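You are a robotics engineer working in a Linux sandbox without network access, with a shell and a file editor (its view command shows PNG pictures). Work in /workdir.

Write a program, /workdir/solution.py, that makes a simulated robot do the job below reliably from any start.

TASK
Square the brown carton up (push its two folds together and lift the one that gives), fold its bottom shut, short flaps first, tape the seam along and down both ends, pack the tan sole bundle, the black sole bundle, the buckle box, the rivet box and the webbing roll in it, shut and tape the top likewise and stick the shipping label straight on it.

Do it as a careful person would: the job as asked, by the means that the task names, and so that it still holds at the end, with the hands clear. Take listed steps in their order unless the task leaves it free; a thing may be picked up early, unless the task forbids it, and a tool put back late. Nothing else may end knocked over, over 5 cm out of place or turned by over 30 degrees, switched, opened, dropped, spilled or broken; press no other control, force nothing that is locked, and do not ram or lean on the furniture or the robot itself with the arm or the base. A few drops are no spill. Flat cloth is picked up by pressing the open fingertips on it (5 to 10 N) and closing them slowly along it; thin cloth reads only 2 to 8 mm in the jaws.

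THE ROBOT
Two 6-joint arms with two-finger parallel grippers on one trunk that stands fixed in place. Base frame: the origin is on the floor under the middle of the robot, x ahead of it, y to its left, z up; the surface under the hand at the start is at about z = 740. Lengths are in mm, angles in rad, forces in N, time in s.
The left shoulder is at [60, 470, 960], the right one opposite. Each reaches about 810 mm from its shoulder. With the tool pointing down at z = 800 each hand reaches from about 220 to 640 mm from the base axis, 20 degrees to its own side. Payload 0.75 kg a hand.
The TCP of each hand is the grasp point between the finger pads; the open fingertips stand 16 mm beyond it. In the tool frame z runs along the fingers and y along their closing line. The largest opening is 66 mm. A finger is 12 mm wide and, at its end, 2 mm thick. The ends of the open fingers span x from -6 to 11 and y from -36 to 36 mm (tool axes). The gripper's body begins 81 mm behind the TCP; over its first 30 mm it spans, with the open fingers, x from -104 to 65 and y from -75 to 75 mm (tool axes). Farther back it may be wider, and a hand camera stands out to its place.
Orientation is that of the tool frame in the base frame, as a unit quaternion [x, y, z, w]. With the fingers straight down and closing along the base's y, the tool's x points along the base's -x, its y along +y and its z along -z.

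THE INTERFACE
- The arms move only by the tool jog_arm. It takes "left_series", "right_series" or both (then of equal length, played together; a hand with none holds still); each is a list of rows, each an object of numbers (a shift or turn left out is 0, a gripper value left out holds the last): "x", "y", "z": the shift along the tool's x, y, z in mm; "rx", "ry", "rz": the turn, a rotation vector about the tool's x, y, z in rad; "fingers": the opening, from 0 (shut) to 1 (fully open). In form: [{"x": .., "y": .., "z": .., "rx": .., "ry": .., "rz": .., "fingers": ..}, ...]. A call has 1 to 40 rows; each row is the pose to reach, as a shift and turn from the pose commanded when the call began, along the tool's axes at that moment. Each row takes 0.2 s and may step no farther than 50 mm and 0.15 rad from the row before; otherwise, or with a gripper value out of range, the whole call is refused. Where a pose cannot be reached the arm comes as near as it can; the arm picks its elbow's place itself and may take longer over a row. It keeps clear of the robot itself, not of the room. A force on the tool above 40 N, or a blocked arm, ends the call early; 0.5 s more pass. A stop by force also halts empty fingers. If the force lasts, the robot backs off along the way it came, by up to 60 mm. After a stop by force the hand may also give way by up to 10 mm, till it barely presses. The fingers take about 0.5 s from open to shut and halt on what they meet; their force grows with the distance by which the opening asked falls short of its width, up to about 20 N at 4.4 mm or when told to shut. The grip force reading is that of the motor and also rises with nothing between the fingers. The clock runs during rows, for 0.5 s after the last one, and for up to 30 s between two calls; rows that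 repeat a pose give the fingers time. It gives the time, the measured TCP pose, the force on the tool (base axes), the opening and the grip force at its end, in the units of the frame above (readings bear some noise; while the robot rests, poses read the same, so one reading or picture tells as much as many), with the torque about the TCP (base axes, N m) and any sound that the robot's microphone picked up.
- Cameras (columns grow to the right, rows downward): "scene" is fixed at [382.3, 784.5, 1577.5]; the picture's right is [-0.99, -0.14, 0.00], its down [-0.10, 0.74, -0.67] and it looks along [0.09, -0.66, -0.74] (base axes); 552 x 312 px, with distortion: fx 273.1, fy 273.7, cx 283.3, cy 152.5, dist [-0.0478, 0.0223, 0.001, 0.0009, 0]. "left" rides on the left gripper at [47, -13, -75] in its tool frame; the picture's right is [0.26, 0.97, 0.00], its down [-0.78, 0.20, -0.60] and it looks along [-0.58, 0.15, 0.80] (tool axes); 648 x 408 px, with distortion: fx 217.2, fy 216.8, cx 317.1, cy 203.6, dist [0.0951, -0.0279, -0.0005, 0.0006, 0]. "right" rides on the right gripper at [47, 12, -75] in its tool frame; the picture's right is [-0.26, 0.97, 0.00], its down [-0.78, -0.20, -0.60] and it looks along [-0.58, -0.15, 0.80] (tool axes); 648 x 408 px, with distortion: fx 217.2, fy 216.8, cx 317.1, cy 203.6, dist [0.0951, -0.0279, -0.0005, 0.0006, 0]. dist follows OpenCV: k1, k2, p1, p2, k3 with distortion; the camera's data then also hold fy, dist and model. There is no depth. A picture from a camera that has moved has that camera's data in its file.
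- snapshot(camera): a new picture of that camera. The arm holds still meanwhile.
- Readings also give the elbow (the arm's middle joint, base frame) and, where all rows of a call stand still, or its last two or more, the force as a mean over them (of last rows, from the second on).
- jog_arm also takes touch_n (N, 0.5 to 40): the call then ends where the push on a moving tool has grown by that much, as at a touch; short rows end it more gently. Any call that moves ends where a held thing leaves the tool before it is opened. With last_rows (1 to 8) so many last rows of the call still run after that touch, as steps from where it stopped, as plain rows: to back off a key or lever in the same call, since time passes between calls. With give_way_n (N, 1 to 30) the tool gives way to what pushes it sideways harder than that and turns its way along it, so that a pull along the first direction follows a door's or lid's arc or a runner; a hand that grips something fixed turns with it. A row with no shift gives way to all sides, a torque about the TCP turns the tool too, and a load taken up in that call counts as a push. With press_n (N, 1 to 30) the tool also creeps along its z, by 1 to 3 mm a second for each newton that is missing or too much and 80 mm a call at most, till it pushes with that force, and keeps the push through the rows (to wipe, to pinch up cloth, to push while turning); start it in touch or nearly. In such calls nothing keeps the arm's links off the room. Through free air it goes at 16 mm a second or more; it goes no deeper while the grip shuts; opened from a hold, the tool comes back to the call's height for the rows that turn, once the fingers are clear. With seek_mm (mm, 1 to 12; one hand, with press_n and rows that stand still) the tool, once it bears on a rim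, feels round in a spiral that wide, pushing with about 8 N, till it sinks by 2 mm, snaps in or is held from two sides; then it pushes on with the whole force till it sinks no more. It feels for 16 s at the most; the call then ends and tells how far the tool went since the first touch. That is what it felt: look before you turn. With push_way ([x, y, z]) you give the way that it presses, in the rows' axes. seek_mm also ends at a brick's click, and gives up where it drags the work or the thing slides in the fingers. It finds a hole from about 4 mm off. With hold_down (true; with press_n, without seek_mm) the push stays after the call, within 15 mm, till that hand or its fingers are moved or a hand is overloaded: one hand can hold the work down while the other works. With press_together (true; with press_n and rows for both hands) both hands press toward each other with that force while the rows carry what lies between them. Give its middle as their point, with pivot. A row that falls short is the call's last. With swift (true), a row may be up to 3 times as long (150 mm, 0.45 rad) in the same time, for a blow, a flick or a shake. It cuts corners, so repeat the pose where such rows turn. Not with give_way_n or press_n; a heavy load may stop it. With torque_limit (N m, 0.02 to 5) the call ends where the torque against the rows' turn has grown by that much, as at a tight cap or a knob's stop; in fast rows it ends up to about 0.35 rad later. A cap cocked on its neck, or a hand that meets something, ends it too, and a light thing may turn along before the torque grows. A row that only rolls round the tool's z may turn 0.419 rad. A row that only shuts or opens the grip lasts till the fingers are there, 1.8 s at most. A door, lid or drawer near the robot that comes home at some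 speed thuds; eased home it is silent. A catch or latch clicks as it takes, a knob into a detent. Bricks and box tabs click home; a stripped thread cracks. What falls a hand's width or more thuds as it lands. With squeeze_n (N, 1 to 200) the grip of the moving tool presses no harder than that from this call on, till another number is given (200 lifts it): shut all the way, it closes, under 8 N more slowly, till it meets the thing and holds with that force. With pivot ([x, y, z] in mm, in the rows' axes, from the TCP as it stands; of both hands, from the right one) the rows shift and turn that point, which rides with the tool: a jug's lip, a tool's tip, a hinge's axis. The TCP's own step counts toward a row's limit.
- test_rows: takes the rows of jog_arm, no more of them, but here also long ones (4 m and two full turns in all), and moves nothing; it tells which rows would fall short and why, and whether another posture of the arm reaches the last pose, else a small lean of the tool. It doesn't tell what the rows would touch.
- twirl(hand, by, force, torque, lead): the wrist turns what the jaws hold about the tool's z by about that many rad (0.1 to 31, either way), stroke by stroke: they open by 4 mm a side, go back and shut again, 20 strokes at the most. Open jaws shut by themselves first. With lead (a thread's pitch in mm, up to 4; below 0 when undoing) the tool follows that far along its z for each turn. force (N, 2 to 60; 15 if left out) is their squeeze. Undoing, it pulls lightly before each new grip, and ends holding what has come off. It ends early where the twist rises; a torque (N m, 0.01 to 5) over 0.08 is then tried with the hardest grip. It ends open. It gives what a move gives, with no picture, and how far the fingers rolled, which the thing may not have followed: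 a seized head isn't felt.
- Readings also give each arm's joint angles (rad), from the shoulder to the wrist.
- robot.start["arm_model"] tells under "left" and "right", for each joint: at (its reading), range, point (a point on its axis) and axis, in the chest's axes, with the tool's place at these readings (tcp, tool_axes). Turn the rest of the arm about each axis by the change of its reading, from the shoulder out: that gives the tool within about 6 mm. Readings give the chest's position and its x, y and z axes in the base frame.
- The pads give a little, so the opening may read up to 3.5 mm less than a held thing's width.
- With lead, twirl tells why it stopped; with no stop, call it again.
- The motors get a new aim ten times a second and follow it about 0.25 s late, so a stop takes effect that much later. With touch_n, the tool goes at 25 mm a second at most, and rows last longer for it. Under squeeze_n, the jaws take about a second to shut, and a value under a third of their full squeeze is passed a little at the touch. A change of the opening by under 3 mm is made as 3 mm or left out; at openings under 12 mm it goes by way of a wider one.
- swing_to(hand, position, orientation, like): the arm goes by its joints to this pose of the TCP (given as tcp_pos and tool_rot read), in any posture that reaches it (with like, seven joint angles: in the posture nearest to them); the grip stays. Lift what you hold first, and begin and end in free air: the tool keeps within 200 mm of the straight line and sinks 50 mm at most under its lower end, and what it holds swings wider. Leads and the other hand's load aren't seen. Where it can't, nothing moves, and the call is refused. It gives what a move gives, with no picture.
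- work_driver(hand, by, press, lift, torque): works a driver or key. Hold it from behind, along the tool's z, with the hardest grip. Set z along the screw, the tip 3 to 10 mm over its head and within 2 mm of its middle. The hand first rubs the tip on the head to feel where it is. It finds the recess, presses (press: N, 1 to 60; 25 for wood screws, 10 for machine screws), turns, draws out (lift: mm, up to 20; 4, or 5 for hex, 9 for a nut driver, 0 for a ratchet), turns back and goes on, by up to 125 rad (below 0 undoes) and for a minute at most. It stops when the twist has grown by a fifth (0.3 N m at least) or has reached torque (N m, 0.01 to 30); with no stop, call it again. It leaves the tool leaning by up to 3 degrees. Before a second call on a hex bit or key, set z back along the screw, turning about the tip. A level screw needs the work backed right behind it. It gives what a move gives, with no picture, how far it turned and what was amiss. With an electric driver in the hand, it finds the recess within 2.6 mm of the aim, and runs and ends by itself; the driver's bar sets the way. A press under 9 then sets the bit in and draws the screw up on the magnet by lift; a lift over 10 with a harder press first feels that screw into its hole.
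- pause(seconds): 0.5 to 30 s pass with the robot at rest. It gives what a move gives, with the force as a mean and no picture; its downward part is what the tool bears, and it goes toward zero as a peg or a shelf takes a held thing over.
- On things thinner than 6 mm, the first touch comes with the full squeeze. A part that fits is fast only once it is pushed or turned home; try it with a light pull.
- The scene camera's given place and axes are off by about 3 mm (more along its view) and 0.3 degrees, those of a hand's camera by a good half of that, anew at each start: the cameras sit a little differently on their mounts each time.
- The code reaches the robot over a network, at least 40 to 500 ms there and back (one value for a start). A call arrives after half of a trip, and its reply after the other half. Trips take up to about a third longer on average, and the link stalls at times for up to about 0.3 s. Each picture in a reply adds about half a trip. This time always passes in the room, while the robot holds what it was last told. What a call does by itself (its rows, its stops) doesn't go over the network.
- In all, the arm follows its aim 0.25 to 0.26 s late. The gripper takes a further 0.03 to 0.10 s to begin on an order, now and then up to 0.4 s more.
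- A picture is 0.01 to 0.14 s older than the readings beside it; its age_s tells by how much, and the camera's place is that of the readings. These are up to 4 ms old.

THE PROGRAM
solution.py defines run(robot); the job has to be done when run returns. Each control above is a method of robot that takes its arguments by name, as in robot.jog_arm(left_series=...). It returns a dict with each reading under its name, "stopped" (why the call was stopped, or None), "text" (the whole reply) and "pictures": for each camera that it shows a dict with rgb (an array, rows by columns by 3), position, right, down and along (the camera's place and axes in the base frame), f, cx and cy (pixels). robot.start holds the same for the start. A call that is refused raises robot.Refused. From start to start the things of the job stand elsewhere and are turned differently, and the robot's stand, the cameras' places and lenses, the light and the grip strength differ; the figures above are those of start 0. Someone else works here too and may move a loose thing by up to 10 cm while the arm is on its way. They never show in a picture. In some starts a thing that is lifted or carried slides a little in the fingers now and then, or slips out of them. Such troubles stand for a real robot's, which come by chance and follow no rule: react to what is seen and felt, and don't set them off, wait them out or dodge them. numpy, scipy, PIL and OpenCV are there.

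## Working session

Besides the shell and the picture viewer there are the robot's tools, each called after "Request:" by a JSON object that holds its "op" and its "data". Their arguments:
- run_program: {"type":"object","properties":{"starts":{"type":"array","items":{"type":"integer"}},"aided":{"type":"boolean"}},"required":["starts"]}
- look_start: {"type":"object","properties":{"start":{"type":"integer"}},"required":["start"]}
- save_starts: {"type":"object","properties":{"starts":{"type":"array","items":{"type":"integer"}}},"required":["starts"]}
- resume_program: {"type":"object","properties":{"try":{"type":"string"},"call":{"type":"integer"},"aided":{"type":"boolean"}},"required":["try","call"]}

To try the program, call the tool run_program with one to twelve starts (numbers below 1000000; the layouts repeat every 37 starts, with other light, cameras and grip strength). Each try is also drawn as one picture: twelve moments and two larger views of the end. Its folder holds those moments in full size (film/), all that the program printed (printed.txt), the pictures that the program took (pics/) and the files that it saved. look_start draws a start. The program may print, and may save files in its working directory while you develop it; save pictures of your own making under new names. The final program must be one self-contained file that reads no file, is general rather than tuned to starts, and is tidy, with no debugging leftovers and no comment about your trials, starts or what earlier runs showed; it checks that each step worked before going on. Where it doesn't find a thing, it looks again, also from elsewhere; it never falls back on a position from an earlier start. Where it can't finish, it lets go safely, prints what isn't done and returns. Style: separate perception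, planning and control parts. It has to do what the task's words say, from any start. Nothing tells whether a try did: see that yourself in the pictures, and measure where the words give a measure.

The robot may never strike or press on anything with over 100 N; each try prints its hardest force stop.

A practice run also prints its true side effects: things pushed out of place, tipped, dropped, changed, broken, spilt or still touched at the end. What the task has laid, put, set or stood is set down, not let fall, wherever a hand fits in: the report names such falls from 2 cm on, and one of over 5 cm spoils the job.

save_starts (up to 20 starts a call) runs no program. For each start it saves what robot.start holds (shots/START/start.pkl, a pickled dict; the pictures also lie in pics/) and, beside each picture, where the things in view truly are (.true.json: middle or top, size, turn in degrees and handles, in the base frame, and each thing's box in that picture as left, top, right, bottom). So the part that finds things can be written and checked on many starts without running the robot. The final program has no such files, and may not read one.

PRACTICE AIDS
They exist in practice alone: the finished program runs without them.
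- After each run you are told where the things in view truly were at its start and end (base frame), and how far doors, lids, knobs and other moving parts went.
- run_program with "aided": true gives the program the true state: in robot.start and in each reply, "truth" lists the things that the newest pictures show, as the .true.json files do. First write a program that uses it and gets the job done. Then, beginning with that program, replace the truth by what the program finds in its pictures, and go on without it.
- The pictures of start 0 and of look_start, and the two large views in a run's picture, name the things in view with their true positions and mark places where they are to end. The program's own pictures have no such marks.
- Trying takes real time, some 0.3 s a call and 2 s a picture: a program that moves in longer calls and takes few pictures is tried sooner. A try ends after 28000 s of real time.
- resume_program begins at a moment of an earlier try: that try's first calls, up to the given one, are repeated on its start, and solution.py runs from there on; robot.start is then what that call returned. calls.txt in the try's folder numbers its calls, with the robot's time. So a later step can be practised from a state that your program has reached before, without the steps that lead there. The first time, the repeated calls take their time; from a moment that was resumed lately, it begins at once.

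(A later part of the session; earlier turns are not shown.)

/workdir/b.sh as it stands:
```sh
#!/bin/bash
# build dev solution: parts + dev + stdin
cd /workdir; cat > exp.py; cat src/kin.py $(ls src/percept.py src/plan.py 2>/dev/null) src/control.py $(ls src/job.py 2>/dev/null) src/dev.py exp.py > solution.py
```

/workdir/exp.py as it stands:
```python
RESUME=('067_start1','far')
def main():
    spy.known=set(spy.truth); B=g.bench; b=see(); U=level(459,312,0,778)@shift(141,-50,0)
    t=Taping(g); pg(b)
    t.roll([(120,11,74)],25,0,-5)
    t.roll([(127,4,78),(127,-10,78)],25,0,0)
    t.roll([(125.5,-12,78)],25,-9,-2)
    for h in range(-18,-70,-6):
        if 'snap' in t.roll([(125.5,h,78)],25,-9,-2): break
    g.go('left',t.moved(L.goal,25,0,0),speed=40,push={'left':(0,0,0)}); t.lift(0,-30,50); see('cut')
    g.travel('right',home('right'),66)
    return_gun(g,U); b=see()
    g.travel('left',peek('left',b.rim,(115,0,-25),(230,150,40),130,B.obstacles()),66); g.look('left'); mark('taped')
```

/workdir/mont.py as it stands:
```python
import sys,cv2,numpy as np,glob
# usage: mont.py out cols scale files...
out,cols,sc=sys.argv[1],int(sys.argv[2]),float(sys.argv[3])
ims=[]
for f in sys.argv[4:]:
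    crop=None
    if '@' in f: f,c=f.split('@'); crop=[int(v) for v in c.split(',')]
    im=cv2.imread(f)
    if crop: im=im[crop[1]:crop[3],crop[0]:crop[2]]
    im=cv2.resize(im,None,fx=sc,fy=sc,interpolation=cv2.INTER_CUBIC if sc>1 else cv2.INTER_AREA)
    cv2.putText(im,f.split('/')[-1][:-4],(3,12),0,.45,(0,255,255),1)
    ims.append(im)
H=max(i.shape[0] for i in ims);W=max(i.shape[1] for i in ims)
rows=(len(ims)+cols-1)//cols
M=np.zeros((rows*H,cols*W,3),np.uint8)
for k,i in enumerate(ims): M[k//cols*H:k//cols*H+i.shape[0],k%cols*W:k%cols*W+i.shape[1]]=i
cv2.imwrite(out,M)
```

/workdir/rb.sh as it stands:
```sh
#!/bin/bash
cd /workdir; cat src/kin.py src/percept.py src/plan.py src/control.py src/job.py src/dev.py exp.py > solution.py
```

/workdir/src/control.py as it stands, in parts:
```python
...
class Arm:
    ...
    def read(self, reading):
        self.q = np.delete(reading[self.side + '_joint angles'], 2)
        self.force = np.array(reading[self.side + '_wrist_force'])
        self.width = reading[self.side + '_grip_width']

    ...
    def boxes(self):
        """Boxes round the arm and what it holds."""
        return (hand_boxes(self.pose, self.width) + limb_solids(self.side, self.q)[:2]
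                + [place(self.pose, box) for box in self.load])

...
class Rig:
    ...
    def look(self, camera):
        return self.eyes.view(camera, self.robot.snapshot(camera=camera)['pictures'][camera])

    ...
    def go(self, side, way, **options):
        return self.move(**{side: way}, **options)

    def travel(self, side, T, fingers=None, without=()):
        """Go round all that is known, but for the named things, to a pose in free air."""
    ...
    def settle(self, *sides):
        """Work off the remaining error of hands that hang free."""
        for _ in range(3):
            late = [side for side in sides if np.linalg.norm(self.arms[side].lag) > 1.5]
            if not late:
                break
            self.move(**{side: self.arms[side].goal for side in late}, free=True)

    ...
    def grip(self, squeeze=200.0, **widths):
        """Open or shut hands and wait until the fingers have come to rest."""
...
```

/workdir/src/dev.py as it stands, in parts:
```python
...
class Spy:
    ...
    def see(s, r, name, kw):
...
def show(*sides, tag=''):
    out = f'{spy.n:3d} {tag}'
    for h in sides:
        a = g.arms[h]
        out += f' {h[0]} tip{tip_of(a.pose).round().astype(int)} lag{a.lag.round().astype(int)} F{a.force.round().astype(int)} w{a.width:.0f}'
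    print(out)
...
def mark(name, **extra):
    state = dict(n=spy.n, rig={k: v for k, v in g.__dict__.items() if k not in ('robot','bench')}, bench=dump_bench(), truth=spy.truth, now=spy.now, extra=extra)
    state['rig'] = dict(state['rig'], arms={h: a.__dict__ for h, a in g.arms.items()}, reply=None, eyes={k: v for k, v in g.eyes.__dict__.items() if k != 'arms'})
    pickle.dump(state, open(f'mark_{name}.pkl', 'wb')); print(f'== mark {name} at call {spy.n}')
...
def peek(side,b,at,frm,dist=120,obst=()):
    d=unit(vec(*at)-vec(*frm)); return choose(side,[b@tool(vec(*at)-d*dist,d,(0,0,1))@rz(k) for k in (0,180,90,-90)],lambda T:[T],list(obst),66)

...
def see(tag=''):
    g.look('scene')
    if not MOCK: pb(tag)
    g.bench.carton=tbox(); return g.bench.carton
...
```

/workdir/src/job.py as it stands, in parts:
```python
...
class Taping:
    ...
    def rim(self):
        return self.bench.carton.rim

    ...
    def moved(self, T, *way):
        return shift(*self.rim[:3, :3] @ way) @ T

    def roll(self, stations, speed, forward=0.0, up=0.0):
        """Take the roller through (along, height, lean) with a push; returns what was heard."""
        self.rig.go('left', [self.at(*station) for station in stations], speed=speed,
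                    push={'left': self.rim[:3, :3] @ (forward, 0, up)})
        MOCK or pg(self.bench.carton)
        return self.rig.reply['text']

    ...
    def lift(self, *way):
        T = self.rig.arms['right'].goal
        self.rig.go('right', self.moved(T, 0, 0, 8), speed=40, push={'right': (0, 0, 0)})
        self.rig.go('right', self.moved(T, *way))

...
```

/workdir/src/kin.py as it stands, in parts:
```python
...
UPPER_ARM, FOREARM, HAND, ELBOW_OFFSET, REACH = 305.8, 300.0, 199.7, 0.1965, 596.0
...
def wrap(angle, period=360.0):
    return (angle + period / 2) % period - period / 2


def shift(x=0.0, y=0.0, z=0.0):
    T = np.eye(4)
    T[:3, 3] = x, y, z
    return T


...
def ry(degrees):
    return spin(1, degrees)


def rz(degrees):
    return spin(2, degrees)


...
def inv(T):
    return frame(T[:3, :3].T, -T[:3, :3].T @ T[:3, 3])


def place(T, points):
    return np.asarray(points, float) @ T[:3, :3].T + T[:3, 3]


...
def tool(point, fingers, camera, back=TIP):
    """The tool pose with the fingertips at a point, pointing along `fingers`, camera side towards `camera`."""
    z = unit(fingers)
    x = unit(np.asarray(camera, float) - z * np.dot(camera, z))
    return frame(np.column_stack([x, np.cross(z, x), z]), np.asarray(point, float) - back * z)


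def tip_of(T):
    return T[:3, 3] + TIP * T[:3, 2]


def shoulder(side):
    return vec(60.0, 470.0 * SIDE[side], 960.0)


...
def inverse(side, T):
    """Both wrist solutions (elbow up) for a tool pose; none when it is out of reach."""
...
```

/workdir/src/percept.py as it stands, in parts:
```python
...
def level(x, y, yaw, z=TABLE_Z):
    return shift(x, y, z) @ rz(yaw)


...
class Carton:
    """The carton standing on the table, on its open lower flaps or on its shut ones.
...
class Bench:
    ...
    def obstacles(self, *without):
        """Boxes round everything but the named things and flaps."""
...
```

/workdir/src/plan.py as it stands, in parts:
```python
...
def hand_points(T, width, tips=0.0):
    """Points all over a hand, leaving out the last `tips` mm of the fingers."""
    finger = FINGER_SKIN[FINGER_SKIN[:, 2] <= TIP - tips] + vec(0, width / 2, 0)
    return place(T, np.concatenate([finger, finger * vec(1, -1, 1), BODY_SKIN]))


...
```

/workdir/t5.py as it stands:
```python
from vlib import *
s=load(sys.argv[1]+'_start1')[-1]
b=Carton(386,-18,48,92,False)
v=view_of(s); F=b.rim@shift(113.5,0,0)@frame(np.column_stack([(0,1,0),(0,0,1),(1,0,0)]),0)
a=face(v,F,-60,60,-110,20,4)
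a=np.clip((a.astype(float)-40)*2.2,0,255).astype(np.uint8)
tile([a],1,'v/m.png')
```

Request:
{"op": "resume_program", "data": {"try": "runs/067_start1", "call": 624, "aided": true}}

```text
start 1: the program ran to its end; ended at 1170 s after 30 calls; force stops 0; side effects: none; picture: runs/069_start1/film.png
truly, at the start (base frame, mm): tan sole bundle middle [405.0, -250.0, 768.0], turned -87.0 degrees; brown carton inside top [395.0, 100.0, 823.0], turned -90.0 degrees; black sole bundle middle [405.0, -340.0, 768.0], turned -87.0 degrees; buckle box middle [560.0, -242.0, 767.0], turned -94.0 degrees; rivet box middle [560.0, -320.0, 765.0], turned -94.0 degrees; webbing roll middle [545.0, -403.0, 761.0], turned -90.0 degrees; shipping label middle [525.0, 460.0, 824.0], turned -90.0 degrees; brown carton right bottom flap middle [353.0, -90.0, 745.0], turned to -0.0 degrees (shut 90.0, open 0.0); brown carton back bottom flap middle [349.0, -60.0, 751.0], turned to 0.0 degrees (shut 90.0, open 0.0); brown carton back wall middle [440.0, -60.0, 751.0], turned to 178.0 degrees (shut 90.0, open 0.0); sample board middle [470.0, -325.0, 744.0], turned -90.0 degrees; brown carton left bottom flap middle [353.0, 130.0, 748.0], turned to 0.0 degrees (shut 90.0, open 0.0); brown carton front bottom flap middle [349.0, 100.0, 742.0], turned to 0.0 degrees (shut 90.0, open 0.0); brown carton back top flap middle [531.0, -60.0, 751.0], turned to 0.0 degrees (shut 90.0, open 0.0); brown carton left wall middle [440.0, 130.0, 748.0], turned to 2.0 degrees (shut 90.0, open 0.0); brown carton left top flap middle [527.0, 130.0, 748.0], turned to 0.0 degrees (shut 90.0, open 0.0)
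truly, at the end (base frame, mm): brown carton middle [448.0, -71.0, 792.0], turned -132.0 degrees; shipping label middle [525.0, 460.0, 824.0], turned -90.0 degrees; red tape gun middle [463.0, 310.0, 778.0], turned 0.0 degrees; brown carton left wall middle [460.0, 65.0, 792.0], turned to 88.4 degrees (shut 90.0, open 0.0); brown carton left top flap middle [434.0, 34.0, 839.0], turned to 90.0 degrees (shut 90.0, open 0.0); brown carton back top flap middle [353.0, 8.0, 843.0], turned to 90.2 degrees (shut 90.0, open 0.0); brown carton back wall middle [323.0, 35.0, 792.0], turned to 91.6 degrees (shut 90.0, open 0.0); tape and label board middle [460.0, 385.0, 744.0], turned -90.0 degrees; brown carton front top flap middle [418.0, -44.0, 843.0], turned to 90.3 degrees (shut 90.0, open 0.0); brown carton right top flap middle [337.0, -71.0, 839.0], turned to 90.0 degrees (shut 90.0, open 0.0); label feeder middle [551.0, 460.0, 786.0], turned -90.0 degrees; brown carton right wall middle [311.0, -102.0, 792.0], turned to 88.4 degrees (shut 90.0, open 0.0); sample board middle [470.0, -325.0, 744.0], turned -90.0 degrees; carton leaflet middle [840.0, 20.0, 873.0], turned -90.0 degrees
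truly, parts that move: brown carton right bottom flap turns from 90 (shut) to 0 (open) degrees: -0 at the start, -0 to -0 on the way, -0 at the end; brown carton back bottom flap turns from 90 (shut) to 0 (open) degrees: 0 at the start, 0 to 0 on the way, 0 at the end; brown carton back wall turns from 90 (shut) to 0 (open) degrees: 178 at the start, 91.6 to 178 on the way, 91.6 at the end; brown carton left bottom flap turns from 90 (shut) to 0 (open) degrees: 0 at the start, 0 to 89.7 on the way, 89.7 at the end; brown carton front bottom flap turns from 90 (shut) to 0 (open) degrees: 0 at the start, 0 to 0 on the way, 0 at the end; brown carton back top flap turns from 90 (shut) to 0 (open) degrees: 0 at the start, 0 to 90.3 on the way, 90.2 at the end; brown carton left wall turns from 90 (shut) to 0 (open) degrees: 2 at the start, 2 to 88.5 on the way, 88.4 at the end; brown carton left top flap turns from 90 (shut) to 0 (open) degrees: 0 at the start, 0 to 90 on the way, 90 at the end
625  box 386,-18,792 h48 sh92 tilt0 f90 l90 b90 r90 legs [90, 90]
625  roller [110.   2.  12.] lean 58 lag[ 0.  3. -2.] F[-3.  5.  1.] w21.8 TRUE [111.   1.  13.] lean 58
626  roller [123.   3.   4.] lean 72 lag[-0.  4. -7.] F[-4.  5. -2.] w21.8 TRUE [123.   2.   5.] lean 71
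627  roller [130.  -5.  -1.] lean 77 lag[ 6. -1.  9.] F[-2.  4. -2.] w21.8 TRUE [130.  -2.  -1.] lean 77
   !!628 heard: rip
628  roller [126.  -1.  -8.] lean 77 lag[ 1. -1.  4.] F[ 7. -1. -0.] w21.8 TRUE [128.  -1. -12.] lean 75
   !!629 heard: rip
629  roller [126.  -0. -15.] lean 77 lag[ 0. -0.  3.] F[ 4.  4. -2.] w21.8 TRUE [127.  -0. -19.] lean 75
630  roller [124.  -0. -21.] lean 77 lag[-0. -1.  3.] F[ 4.  5. -0.] w21.8 TRUE [127.  -0. -25.] lean 75
631  roller [125.  -0. -28.] lean 77 lag[-1. -1.  2.] F[ 5.  5. -1.] w21.8 TRUE [127.  -0. -31.] lean 75
632  roller [125.  -1. -33.] lean 77 lag[ 0. -1.  3.] F[ 4.  5. -1.] w21.8 TRUE [127.  -1. -38.] lean 74
   !!633 heard: rip
633  roller [125.  -1. -39.] lean 77 lag[ 0. -1.  3.] F[ 4.  5. -1.] w21.8 TRUE [126.  -1. -42.] lean 75
634  roller [125.  -1. -44.] lean 77 lag[ 0. -1.  4.] F[ 4.  5. -1.] w21.8 TRUE [126.  -1. -48.] lean 75
   !!635 heard: snap, rip
635  roller [125.  -1. -51.] lean 77 lag[ 0. -1.  3.] F[ 4.  5. -0.] w21.8 TRUE [127.  -1. -56.] lean 74
639 cut box 386,-18,792 h48 sh92 tilt0 f90 l90 b90 r90 legs [90, 90]
   !!641 heard: snap
{'name': 'red tape gun', 'centre': [463.0, 310.0, 778.0], 'size': [307.0, 125.0, 58.0], 'yaw': 0.0, 'tilt': 0, 'foot_top_z': [749.0, 807.0], 'handles': [[370.0, 293.0, 778.0]]}
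651  box 385,-18,792 h48 sh92 tilt0 f90 l90 b90 r90 legs [90, 90]
== mark taped at call 654
```

```bash
cd /workdir && python3 t5.py 069
```

```text
(no output)
```

View /workdir/v/m.png

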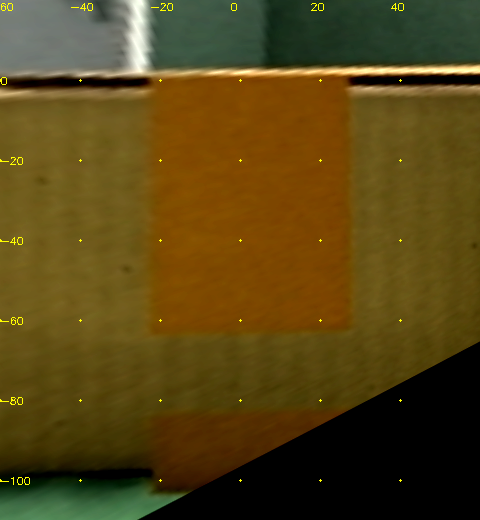

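```bash
cd /workdir
python3 - <<'E'
s=open('src/job.py').read()
s+='''
    def down(self):
        self.roll([(120, 11, 74)], 25, 0, -5)
        self.roll([(131, 6, 77), (131, -12, 77)], 30)
        self.roll([(self.WALL, -12, 77)], 20)
        self.roll([(self.WALL, -12, 77)], 20, -10, -2)
        self.roll([(self.WALL, -44, 77)], 15, -10, -2); see('down')

    def cut(self):
        self.roll([(self.WALL, -42, 50)], 40, -3)
        for lean in (42, 36, 30, 24):
            if 'snap' in self.roll([(self.WALL + 0.4 * (44 - lean), -42, lean)], 25, -3):
                break
        self.rig.go('left', self.moved(self.rig.arms['left'].goal, 25, 0, 0), speed=40, push={'left': (0, 0, 0)})
        self.lift(0, -30, 50); see('cut')
'''
open('src/job.py','w').write(s)
s=open('src/plan.py').read()
s+='''


def label_grip(swivel, camera, tilt=12.0, depth=13.0):
    """In a frame on the middle of the label's loose end, x along the label: a hand that pinches that end."""
    return shift(depth) @ rz(-swivel) @ ry(tilt) @ tool((0, 0, 0), (1, 0, 0), (0, camera, 0))
'''
open('src/plan.py','w').write(s)
E
cat > t6.py <<'E'
from vlib import *
exec(open('src/plan.py').read())
b=Carton(386,-18,48,90,False)
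for dx,dy in ((0,0),(-50,-100),(50,100),(100,50)):
  E=level(468+dx,460+dy,0,824)
  for sw in (20,30,40):
    for cam in (1,-1):
        G=label_grip(sw,cam); o=[]
        for T in (E@G,shift(-90,0,30)@E@G):
            f=inverse('left',T); o.append(np.degrees(f[0]).round() if f else None)
        print(dx,dy,sw,cam,*o,hand_points(E@G,24)[:,2].min().round())
for sw in (20,30,40):
  for cam in (1,-1):
    for end in (1,-1):
      for pitch in (25,45,60):
        T=b.rim@shift(57*end,38,5)@rz(90+90*end)@ry(pitch)@label_grip(sw,cam); f=inverse('left',T)
        if f: print(sw,cam,end,pitch,np.degrees(f[0]).round(),np.linalg.norm(T[:3,3]-HAND*T[:3,2]-shoulder('left')).round())
E
python3 t6.py
```

```text
0 0 20 1 [-16.  36. 143. 144.  77.  91.] [-25.  29. 161. 136.  85.  83.] 770.0
0 0 20 -1 [-16.  36. 143. 144.  77. -89.] [-25.  29. 161. 136.  85. -97.] 770.0
0 0 30 1 [-22.  36. 138. 127.  74.  95.] [-33.  27. 155. 118.  79.  87.] 770.0
0 0 30 -1 [-22.  36. 138. 127.  74. -85.] [-33.  27. 155. 118.  79. -93.] 770.0
0 0 40 1 [-26.  37. 131. 111.  74. 101.] [-37.  28. 149. 103.  77.  94.] 770.0
0 0 40 -1 [-26.  37. 131. 111.  74. -79.] [-37.  28. 149. 103.  77. -86.] 770.0
-50 -100 20 1 [ 12.  37. 153. 173.  88.  89.] None 770.0
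-50 -100 20 -1 [ 12.  37. 153. 173.  88. -91.] None 770.0
-50 -100 30 1 [  1.  36. 151. 152.  84.  87.] None 770.0
-50 -100 30 -1 [  1.  36. 151. 152.  84. -93.] None 770.0
-50 -100 40 1 [ -7.  36. 147. 133.  80.  88.] [-12.  31. 165. 129.  88.  77.] 770.0
-50 -100 40 -1 [ -7.  36. 147. 133.  80. -92.] [ -12.   31.  165.  129.   88. -103.] 770.0
50 100 20 1 [-31.  39. 125. 125.  68. 103.] [-42.  29. 142. 116.  74.  99.] 770.0
50 100 20 -1 [-31.  39. 125. 125.  68. -77.] [-42.  29. 142. 116.  74. -81.] 770.0
50 100 30 1 [-34.  41. 118. 110.  70. 110.] [-45.  30. 135. 102.  75. 105.] 770.0
50 100 30 -1 [-34.  41. 118. 110.  70. -70.] [-45.  30. 135. 102.  75. -75.] 770.0
50 100 40 1 [-36.  43. 110.  97.  73. 117.] [-46.  33. 127.  90.  77. 111.] 770.0
50 100 40 -1 [-36.  43. 110.  97.  73. -63.] [-46.  33. 127.  90.  77. -69.] 770.0
100 50 20 1 [-19.  40. 120. 136.  63. 104.] [-26.  29. 139. 132.  70.  99.] 770.0
100 50 20 -1 [-19.  40. 120. 136.  63. -76.] [-26.  29. 139. 132.  70. -81.] 770.0
100 50 30 1 [-23.  42. 114. 120.  65. 111.] [-30.  31. 133. 116.  71. 105.] 770.0
100 50 30 -1 [-23.  42. 114. 120.  65. -69.] [-30.  31. 133. 116.  71. -75.] 770.0
100 50 40 1 [-26.  45. 106. 105.  68. 119.] [-33.  33. 126. 102.  73. 111.] 770.0
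100 50 40 -1 [-26.  45. 106. 105.  68. -61.] [-33.  33. 126. 102.  73. -69.] 770.0
20 1 -1 25 [ 79.  61.  47. -53.  90.  32.] 577.0
20 1 -1 45 [ 75.  49.  60. -39.  74.  35.] 551.0
20 1 -1 60 [ 71.  42.  69. -28.  61.  34.] 530.0
20 -1 -1 25 [  79.   61.   47.  -53.   90. -148.] 577.0
20 -1 -1 45 [  75.   49.   60.  -39.   74. -145.] 551.0
20 -1 -1 60 [  71.   42.   69.  -28.   61. -146.] 530.0
30 1 -1 25 [ 80.  53.  64. -59.  78.  39.] 542.0
30 1 -1 45 [ 76.  43.  74. -48.  61.  42.] 516.0
30 1 -1 60 [ 72.  37.  82. -38.  48.  42.] 495.0
30 -1 -1 25 [  80.   53.   64.  -59.   78. -141.] 542.0
30 -1 -1 45 [  76.   43.   74.  -48.   61. -138.] 516.0
30 -1 -1 60 [  72.   37.   82.  -38.   48. -138.] 495.0
40 1 -1 25 [ 81.  47.  78. -68.  67.  46.] 507.0
40 1 -1 45 [ 77.  39.  86. -60.  51.  53.] 482.0
40 1 -1 60 [ 73.  34.  92. -54.  37.  56.] 462.0
40 -1 -1 25 [  81.   47.   78.  -68.   67. -134.] 507.0
40 -1 -1 45 [  77.   39.   86.  -60.   51. -127.] 482.0
40 -1 -1 60 [  73.   34.   92.  -54.   37. -124.] 462.0
```

```bash
cd /workdir && ./b.sh <<'E'
RESUME=('069_start1','taped')
def lab(tag=''):
    t=spy.now.get('shipping label'); show('left',tag=tag); print('    ',t and {k:v for k,v in t.items() if k!='name'})
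def main():
    B=g.bench; b=see(); E=B.label@shift(-57); G=label_grip(35,1); T=E@G
    g.travel('left',T@shift(z=-45),24); g.settle('left'); g.look('left'); lab()
    g.go('left',T,speed=40,free=True); g.settle('left'); g.look('left'); lab(); mark('at')
    g.grip(left=0); g.look('left'); lab()
    for d in ((-15,0,4),(-35,0,12),(-55,0,30),(-70,0,55),(-70,0,100)):
        g.go('left',shift(*d)@T,speed=30); g.look('left'); lab(str(d))
    g.look('scene'); mark('peeled')
    P=lambda h,p: b.rim@shift(-57,38,h)@ry(p)@G
    g.travel('left',P(130,20)); g.look('left'); g.look('scene'); lab()
    g.travel('right',peek('right',b.rim,(0,38,100),(60,-200,130),190,B.obstacles()+L.boxes()),66); g.look('right'); lab(); mark('above')
E
python3 mock.py 1 2>&1| grep -i -E -A3 "trouble|row|error|mark"
```

```text
== mark at at call 661
664  l tip[481 460 824] lag[0 0 0] F[0 0 0] w0
     {'centre': [525.0, 460.0, 824.0], 'size': [76.0, 114.0, 0.0], 'yaw': -90.0, 'tilt': 0, 'foot_top_z': [823.0, 825.0]}
666 (-15, 0, 4) l tip[466 460 828] lag[0 0 0] F[0 0 0] w0
--
== mark peeled at call 675
679  l tip[327 -26 968] lag[0 0 0] F[0 0 0] w0
     {'centre': [525.0, 460.0, 824.0], 'size': [76.0, 114.0, 0.0], 'yaw': -90.0, 'tilt': 0, 'foot_top_z': [823.0, 825.0]}
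TROUBLE the right hand has no room to do that [1747] g.travel('right',peek('right',b.rim,(0,38,100),(60,-200,130),190,B.obstacles()+L.boxes()),66); g.look('right'); lab(); mark('above')
```

```bash
cd /workdir && sed -i "s/g.travel('right',peek('right',b.rim,(0,38,100),(60,-200,130),190,B.obstacles()+L.boxes()),66)/g.travel('right',tool((430,-150,930),(-0.1,0.55,-0.83),(0,-1,0)),66)/" exp.py && ./rb.sh && python3 mock.py 1 2>&1| grep -i -E "trouble|row|error|mark"
```

```text
== mark at at call 661
== mark peeled at call 675
== mark above at call 681
```

Request:
{"op": "resume_program", "data": {"try": "runs/069_start1", "call": 654, "aided": true}}

```text
start 1: the program ran to its end; ended at 1218 s after 28 calls; force stops 0; side effects: carton label is still touched; picture: runs/070_start1/film.png
truly, at the start (base frame, mm): tan sole bundle middle [405.0, -250.0, 768.0], turned -87.0 degrees; brown carton inside top [395.0, 100.0, 823.0], turned -90.0 degrees; black sole bundle middle [405.0, -340.0, 768.0], turned -87.0 degrees; buckle box middle [560.0, -242.0, 767.0], turned -94.0 degrees; rivet box middle [560.0, -320.0, 765.0], turned -94.0 degrees; webbing roll middle [545.0, -403.0, 761.0], turned -90.0 degrees; shipping label middle [525.0, 460.0, 824.0], turned -90.0 degrees; brown carton right bottom flap middle [353.0, -90.0, 745.0], turned to -0.0 degrees (shut 90.0, open 0.0); brown carton back bottom flap middle [349.0, -60.0, 751.0], turned to 0.0 degrees (shut 90.0, open 0.0); brown carton back wall middle [440.0, -60.0, 751.0], turned to 178.0 degrees (shut 90.0, open 0.0); sample board middle [470.0, -325.0, 744.0], turned -90.0 degrees; brown carton left bottom flap middle [353.0, 130.0, 748.0], turned to 0.0 degrees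 (shut 90.0, open 0.0); brown carton front bottom flap middle [349.0, 100.0, 742.0], turned to 0.0 degrees (shut 90.0, open 0.0); brown carton back top flap middle [531.0, -60.0, 751.0], turned to 0.0 degrees (shut 90.0, open 0.0); brown carton left wall middle [440.0, 130.0, 748.0], turned to 2.0 degrees (shut 90.0, open 0.0); brown carton left top flap middle [527.0, 130.0, 748.0], turned to 0.0 degrees (shut 90.0, open 0.0)
truly, at the end (base frame, mm): brown carton middle [448.0, -71.0, 792.0], turned -132.0 degrees; shipping label middle [345.0, -3.0, 941.0], turned -45.0 degrees; brown carton back top flap middle [353.0, 8.0, 843.0], turned to 90.2 degrees (shut 90.0, open 0.0); brown carton right top flap middle [337.0, -71.0, 839.0], turned to 90.0 degrees (shut 90.0, open 0.0); brown carton front top flap middle [418.0, -44.0, 843.0], turned to 90.3 degrees (shut 90.0, open 0.0); brown carton left top flap middle [434.0, 34.0, 839.0], turned to 90.0 degrees (shut 90.0, open 0.0); brown carton back wall middle [323.0, 35.0, 792.0], turned to 91.6 degrees (shut 90.0, open 0.0); brown carton right wall middle [311.0, -102.0, 792.0], turned to 88.4 degrees (shut 90.0, open 0.0); brown carton left wall middle [460.0, 65.0, 792.0], turned to 88.4 degrees (shut 90.0, open 0.0); sample board middle [470.0, -325.0, 744.0], turned -90.0 degrees; red tape gun middle [463.0, 310.0, 778.0], turned 0.0 degrees
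truly, parts that move: brown carton right bottom flap turns from 90 (shut) to 0 (open) degrees: -0 at the start, -0 to -0 on the way, -0 at the end; brown carton back bottom flap turns from 90 (shut) to 0 (open) degrees: 0 at the start, 0 to 0 on the way, 0 at the end; brown carton back wall turns from 90 (shut) to 0 (open) degrees: 178 at the start, 91.6 to 178 on the way, 91.6 at the end; brown carton left bottom flap turns from 90 (shut) to 0 (open) degrees: 0 at the start, 0 to 0 on the way, 0 at the end; brown carton front bottom flap turns from 90 (shut) to 0 (open) degrees: 0 at the start, 0 to 0 on the way, 0 at the end; brown carton back top flap turns from 90 (shut) to 0 (open) degrees: 0 at the start, 0 to 90.3 on the way, 90.2 at the end; brown carton left wall turns from 90 (shut) to 0 (open) degrees: 2 at the start, 2 to 88.5 on the way, 88.4 at the end; brown carton left top flap turns from 90 (shut) to 0 (open) degrees: 0 at the start, 0 to 90 on the way, 90 at the end
655  box 386,-18,792 h48 sh92 tilt0 f90 l90 b90 r90 legs [90, 90]
660  l tip[445 485 832] lag[ 0  0 -1] F[1 0 0] w24
     {'centre': [525.0, 460.0, 824.0], 'size': [76.0, 114.0, 0.0], 'yaw': -90.0, 'tilt': 0, 'foot_top_z': [823.0, 825.0]}
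662  l tip[481 460 825] lag[0 0 1] F[-3  0  2] w24
     {'centre': [525.0, 460.0, 824.0], 'size': [76.0, 114.0, 0.0], 'yaw': -90.0, 'tilt': 0, 'foot_top_z': [823.0, 825.0]}
== mark at at call 662
665  l tip[483 460 827] lag[2 0 3] F[-5 -1  5] w0
     {'centre': [525.0, 460.0, 830.0], 'size': [76.0, 114.0, 0.0], 'yaw': -91.0, 'tilt': 5, 'foot_top_z': [824.0, 836.0]}
667 (-15, 0, 4) l tip[466 460 829] lag[0 0 1] F[ 2  1 -4] w0
     {'centre': [509.0, 459.0, 829.0], 'size': [76.0, 114.0, 0.0], 'yaw': -91.0, 'tilt': 7, 'foot_top_z': [820.0, 837.0]}
669 (-35, 0, 12) l tip[446 460 836] lag[0 0 0] F[ 1  1 -4] w0
     {'centre': [488.0, 459.0, 834.0], 'size': [76.0, 114.0, 0.0], 'yaw': -91.0, 'tilt': 10, 'foot_top_z': [824.0, 844.0]}
671 (-55, 0, 30) l tip[426 460 854] lag[0 0 0] F[ 1  0 -4] w0
     {'centre': [467.0, 460.0, 844.0], 'size': [76.0, 114.0, 0.0], 'yaw': -91.0, 'tilt': 20, 'foot_top_z': [824.0, 863.0]}
673 (-70, 0, 55) l tip[411 459 879] lag[ 0 -1  0] F[ 2  1 -4] w0
     {'centre': [449.0, 461.0, 862.0], 'size': [76.0, 114.0, 0.0], 'yaw': -91.0, 'tilt': 27, 'foot_top_z': [836.0, 888.0]}
675 (-70, 0, 100) l tip[410 460 925] lag[-1  0  1] F[ 2  0 -3] w0
     {'centre': [448.0, 461.0, 908.0], 'size': [76.0, 114.0, 0.0], 'yaw': -91.0, 'tilt': 27, 'foot_top_z': [882.0, 933.0]}
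== mark peeled at call 676
680  l tip[324 -26 969] lag[-4  0  0] F[-1  7  0] w0
     {'centre': [345.0, -2.0, 941.0], 'size': [76.0, 114.0, 0.0], 'yaw': -45.0, 'tilt': 44, 'foot_top_z': [900.0, 981.0]}
682  l tip[324 -27 970] lag[-3  0  2] F[-2  6  0] w0
     {'centre': [345.0, -3.0, 941.0], 'size': [76.0, 114.0, 0.0], 'yaw': -45.0, 'tilt': 44, 'foot_top_z': [901.0, 981.0]}
== mark above at call 682
```

```bash
cd /workdir && python3 mont.py v/m.png 3 0.7 runs/070_start1/p6[5-9]*_left.png runs/070_start1/p6*_right.png; ls runs/070_start1/*.png | wc -l
```

```text
15
```

View /workdir/v/m.png

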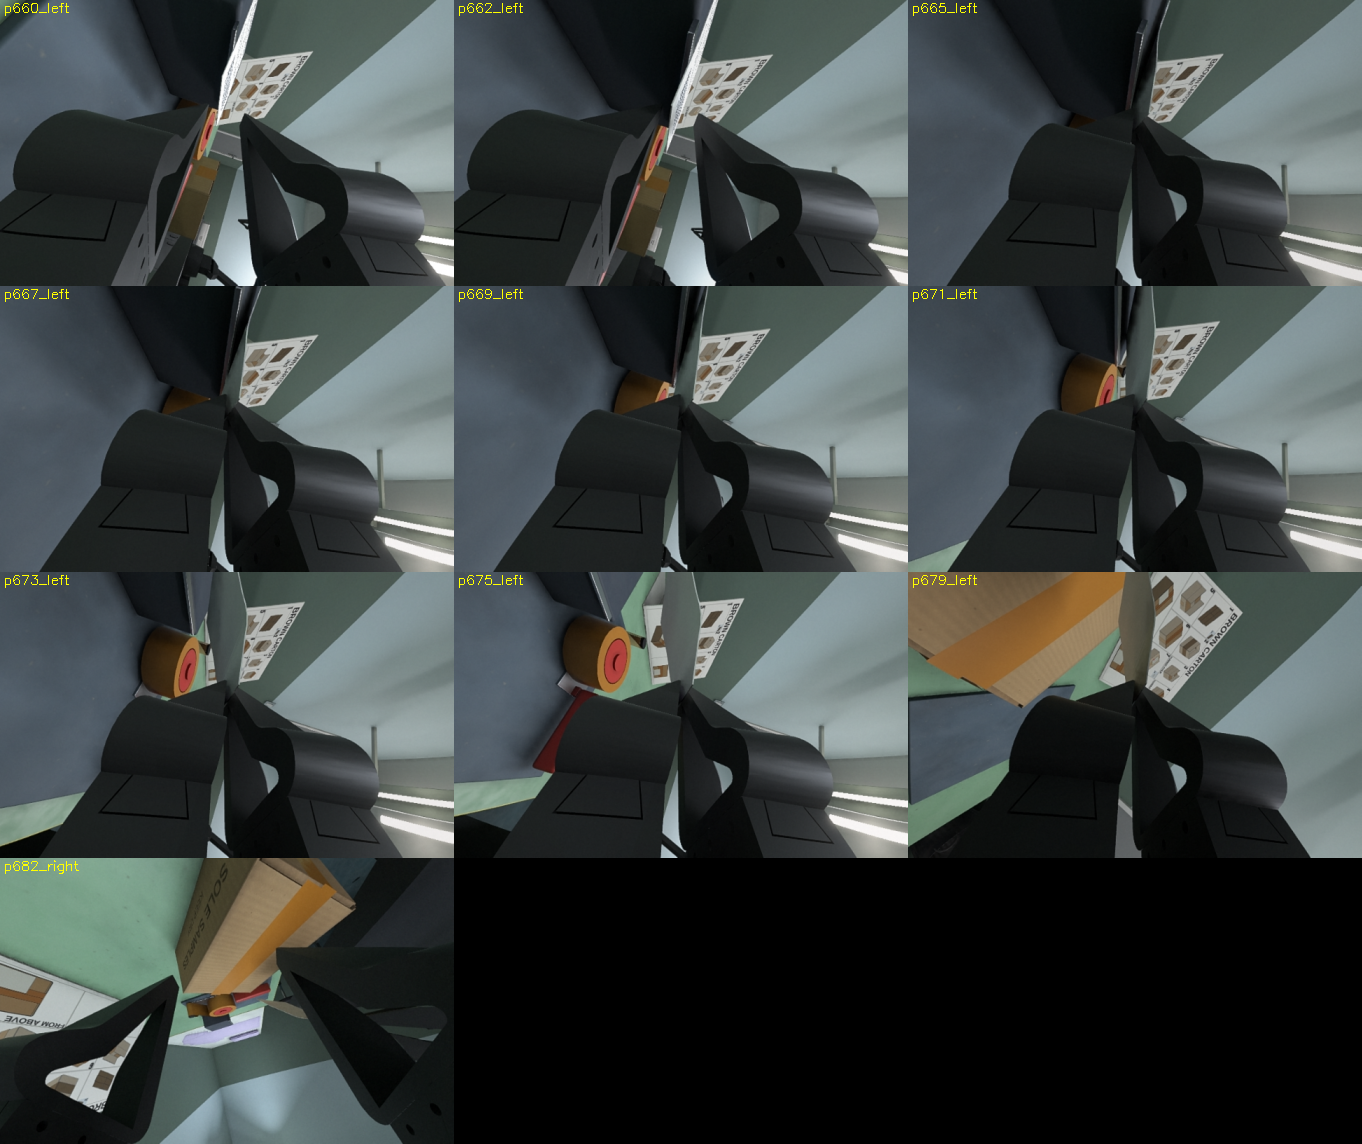

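```bash
cd /workdir && ./b.sh <<'E'
RESUME=('070_start1','above')
def lab(tag=''):
    t=spy.now.get('shipping label'); b=g.bench.carton
    print(spy.n,tag,'tip',place(inv(b.rim),tip_of(L.pose)).round(),'F',L.force.round(),t and (place(inv(b.rim),t['centre']).round(),wrap(t['yaw']+90-b.yaw,180),t['tilt'],t['foot_top_z']))
def main():
    B=g.bench; b=see(); G=label_grip(35,1)
    g.travel('right',peek('right',b.rim,(0,38,10),(-20,-200,150),170,B.obstacles()+L.boxes()),66)
    P=lambda x,h,p=20: b.rim@shift(x,41,h)@ry(p)@G
    g.go('left',P(-25,100),free=True); g.settle('left'); g.look('right'); lab()
    for x,h,p in ((-25,78,20),(-37,60,20),(-48,38,20),(-54,22,22),(-56,12,24)):
        g.go('left',P(x,h,p),speed=30); g.look('right'); lab()
    mark('laid')
    g.go('left',P(-56,17,24),fingers=14,rows=4); g.look('right'); lab()
    g.go('left',P(-76,17,24),speed=20); g.look('right'); lab()
    g.go('left',P(-100,30,24),speed=30); g.look('right'); lab(); mark('let')
E
python3 mock.py 1 2>&1| grep -i -E "trouble|row|error|mark"
```

```text
== mark laid at call 696
== mark let at call 702
```

Request:
{"op": "resume_program", "data": {"try": "runs/070_start1", "call": 682, "aided": true}}

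```text
start 1: the program ran to its end; ended at 1243 s after 23 calls; force stops 0; side effects: none; picture: runs/071_start1/film.png
truly, at the start (base frame, mm): tan sole bundle middle [405.0, -250.0, 768.0], turned -87.0 degrees; brown carton inside top [395.0, 100.0, 823.0], turned -90.0 degrees; black sole bundle middle [405.0, -340.0, 768.0], turned -87.0 degrees; buckle box middle [560.0, -242.0, 767.0], turned -94.0 degrees; rivet box middle [560.0, -320.0, 765.0], turned -94.0 degrees; webbing roll middle [545.0, -403.0, 761.0], turned -90.0 degrees; shipping label middle [525.0, 460.0, 824.0], turned -90.0 degrees; brown carton right bottom flap middle [353.0, -90.0, 745.0], turned to -0.0 degrees (shut 90.0, open 0.0); brown carton back bottom flap middle [349.0, -60.0, 751.0], turned to 0.0 degrees (shut 90.0, open 0.0); brown carton back wall middle [440.0, -60.0, 751.0], turned to 178.0 degrees (shut 90.0, open 0.0); sample board middle [470.0, -325.0, 744.0], turned -90.0 degrees; brown carton left bottom flap middle [353.0, 130.0, 748.0], turned to 0.0 degrees (shut 90.0, open 0.0); brown carton front bottom flap middle [349.0, 100.0, 742.0], turned to 0.0 degrees (shut 90.0, open 0.0); brown carton back top flap middle [531.0, -60.0, 751.0], turned to 0.0 degrees (shut 90.0, open 0.0); brown carton left wall middle [440.0, 130.0, 748.0], turned to 2.0 degrees (shut 90.0, open 0.0); brown carton left top flap middle [527.0, 130.0, 748.0], turned to 0.0 degrees (shut 90.0, open 0.0)
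truly, at the end (base frame, mm): brown carton middle [449.0, -71.0, 792.0], turned -131.0 degrees; shipping label middle [353.0, 2.0, 845.0], turned -44.0 degrees; brown carton right top flap middle [338.0, -72.0, 839.0], turned to 90.0 degrees (shut 90.0, open 0.0); brown carton right wall middle [312.0, -103.0, 792.0], turned to 88.4 degrees (shut 90.0, open 0.0); brown carton back top flap middle [353.0, 6.0, 843.0], turned to 90.2 degrees (shut 90.0, open 0.0); brown carton back wall middle [323.0, 33.0, 792.0], turned to 91.6 degrees (shut 90.0, open 0.0); brown carton front top flap middle [418.0, -44.0, 843.0], turned to 90.3 degrees (shut 90.0, open 0.0); brown carton left top flap middle [433.0, 34.0, 839.0], turned to 90.0 degrees (shut 90.0, open 0.0); brown carton left wall middle [459.0, 65.0, 792.0], turned to 88.4 degrees (shut 90.0, open 0.0); sample board middle [470.0, -325.0, 744.0], turned -90.0 degrees; carton leaflet middle [840.0, 20.0, 873.0], turned -90.0 degrees; red tape gun middle [463.0, 310.0, 778.0], turned 0.0 degrees
truly, parts that move: brown carton right bottom flap turns from 90 (shut) to 0 (open) degrees: -0 at the start, -0 to -0 on the way, -0 at the end; brown carton back bottom flap turns from 90 (shut) to 0 (open) degrees: 0 at the start, 0 to 0 on the way, 0 at the end; brown carton back wall turns from 90 (shut) to 0 (open) degrees: 178 at the start, 91.6 to 178 on the way, 91.6 at the end; brown carton left bottom flap turns from 90 (shut) to 0 (open) degrees: 0 at the start, 0 to 0 on the way, 0 at the end; brown carton front bottom flap turns from 90 (shut) to 0 (open) degrees: 0 at the start, 0 to 0 on the way, 0 at the end; brown carton back top flap turns from 90 (shut) to 0 (open) degrees: 0 at the start, 0 to 90.2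 on the way, 90.2 at the end; brown carton left wall turns from 90 (shut) to 0 (open) degrees: 2 at the start, 2 to 88.4 on the way, 88.4 at the end; brown carton left top flap turns from 90 (shut) to 0 (open) degrees: 0 at the start, 0 to 90 on the way, 90 at the end
683  box 386,-18,792 h48 sh92 tilt0 f90 l90 b90 r90 legs [90, 90]
689  tip [-14.  41.  97.] F [ 0.  2. -1.] (array([18., 42., 68.]), np.float64(-3.2432637776260265), 44, [871.0, 952.0])
691  tip [-13.  40.  77.] F [-0. -0.  2.] (array([18., 40., 49.]), np.float64(-3.2432637776260265), 44, [851.0, 932.0])
693  tip [-24.  41.  59.] F [-1.  6.  1.] (array([11., 40., 36.]), np.float64(-2.2432637776260265), 36, [844.0, 914.0])
695  tip [-35.  41.  37.] F [-0.  6.  1.] (array([ 5., 39., 25.]), np.float64(-3.2432637776260265), 23, [844.0, 892.0])
697  tip [-42.  40.  21.] F [-1.  5.  1.] (array([-2., 37., 17.]), np.float64(-3.2432637776260265), 10, [844.0, 876.0])
699  tip [-45.  41.  14.] F [-3. -1.  5.] (array([-3., 37., 14.]), np.float64(-3.2432637776260265), 4, [844.0, 870.0])
== mark laid at call 699
701  tip [-44.  42.  12.] F [ 0. -4. -2.] (array([-6., 37.,  9.]), np.float64(-2.2432637776260265), 6, [844.0, 860.0])
703  tip [-64.  41.  16.] F [0. 6. 2.] (array([-7., 38.,  2.]), np.float64(-2.2432637776260265), 0, [845.0, 845.0])
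705  tip [-88.  41.  28.] F [0. 8. 0.] (array([-7., 38.,  2.]), np.float64(-2.2432637776260265), 0, [845.0, 845.0])
== mark let at call 705
```

```bash
cd /workdir && python3 mont.py v/m.png 3 0.7 runs/071_start1/p[67]*_right.png
```

```text
(no output)
```

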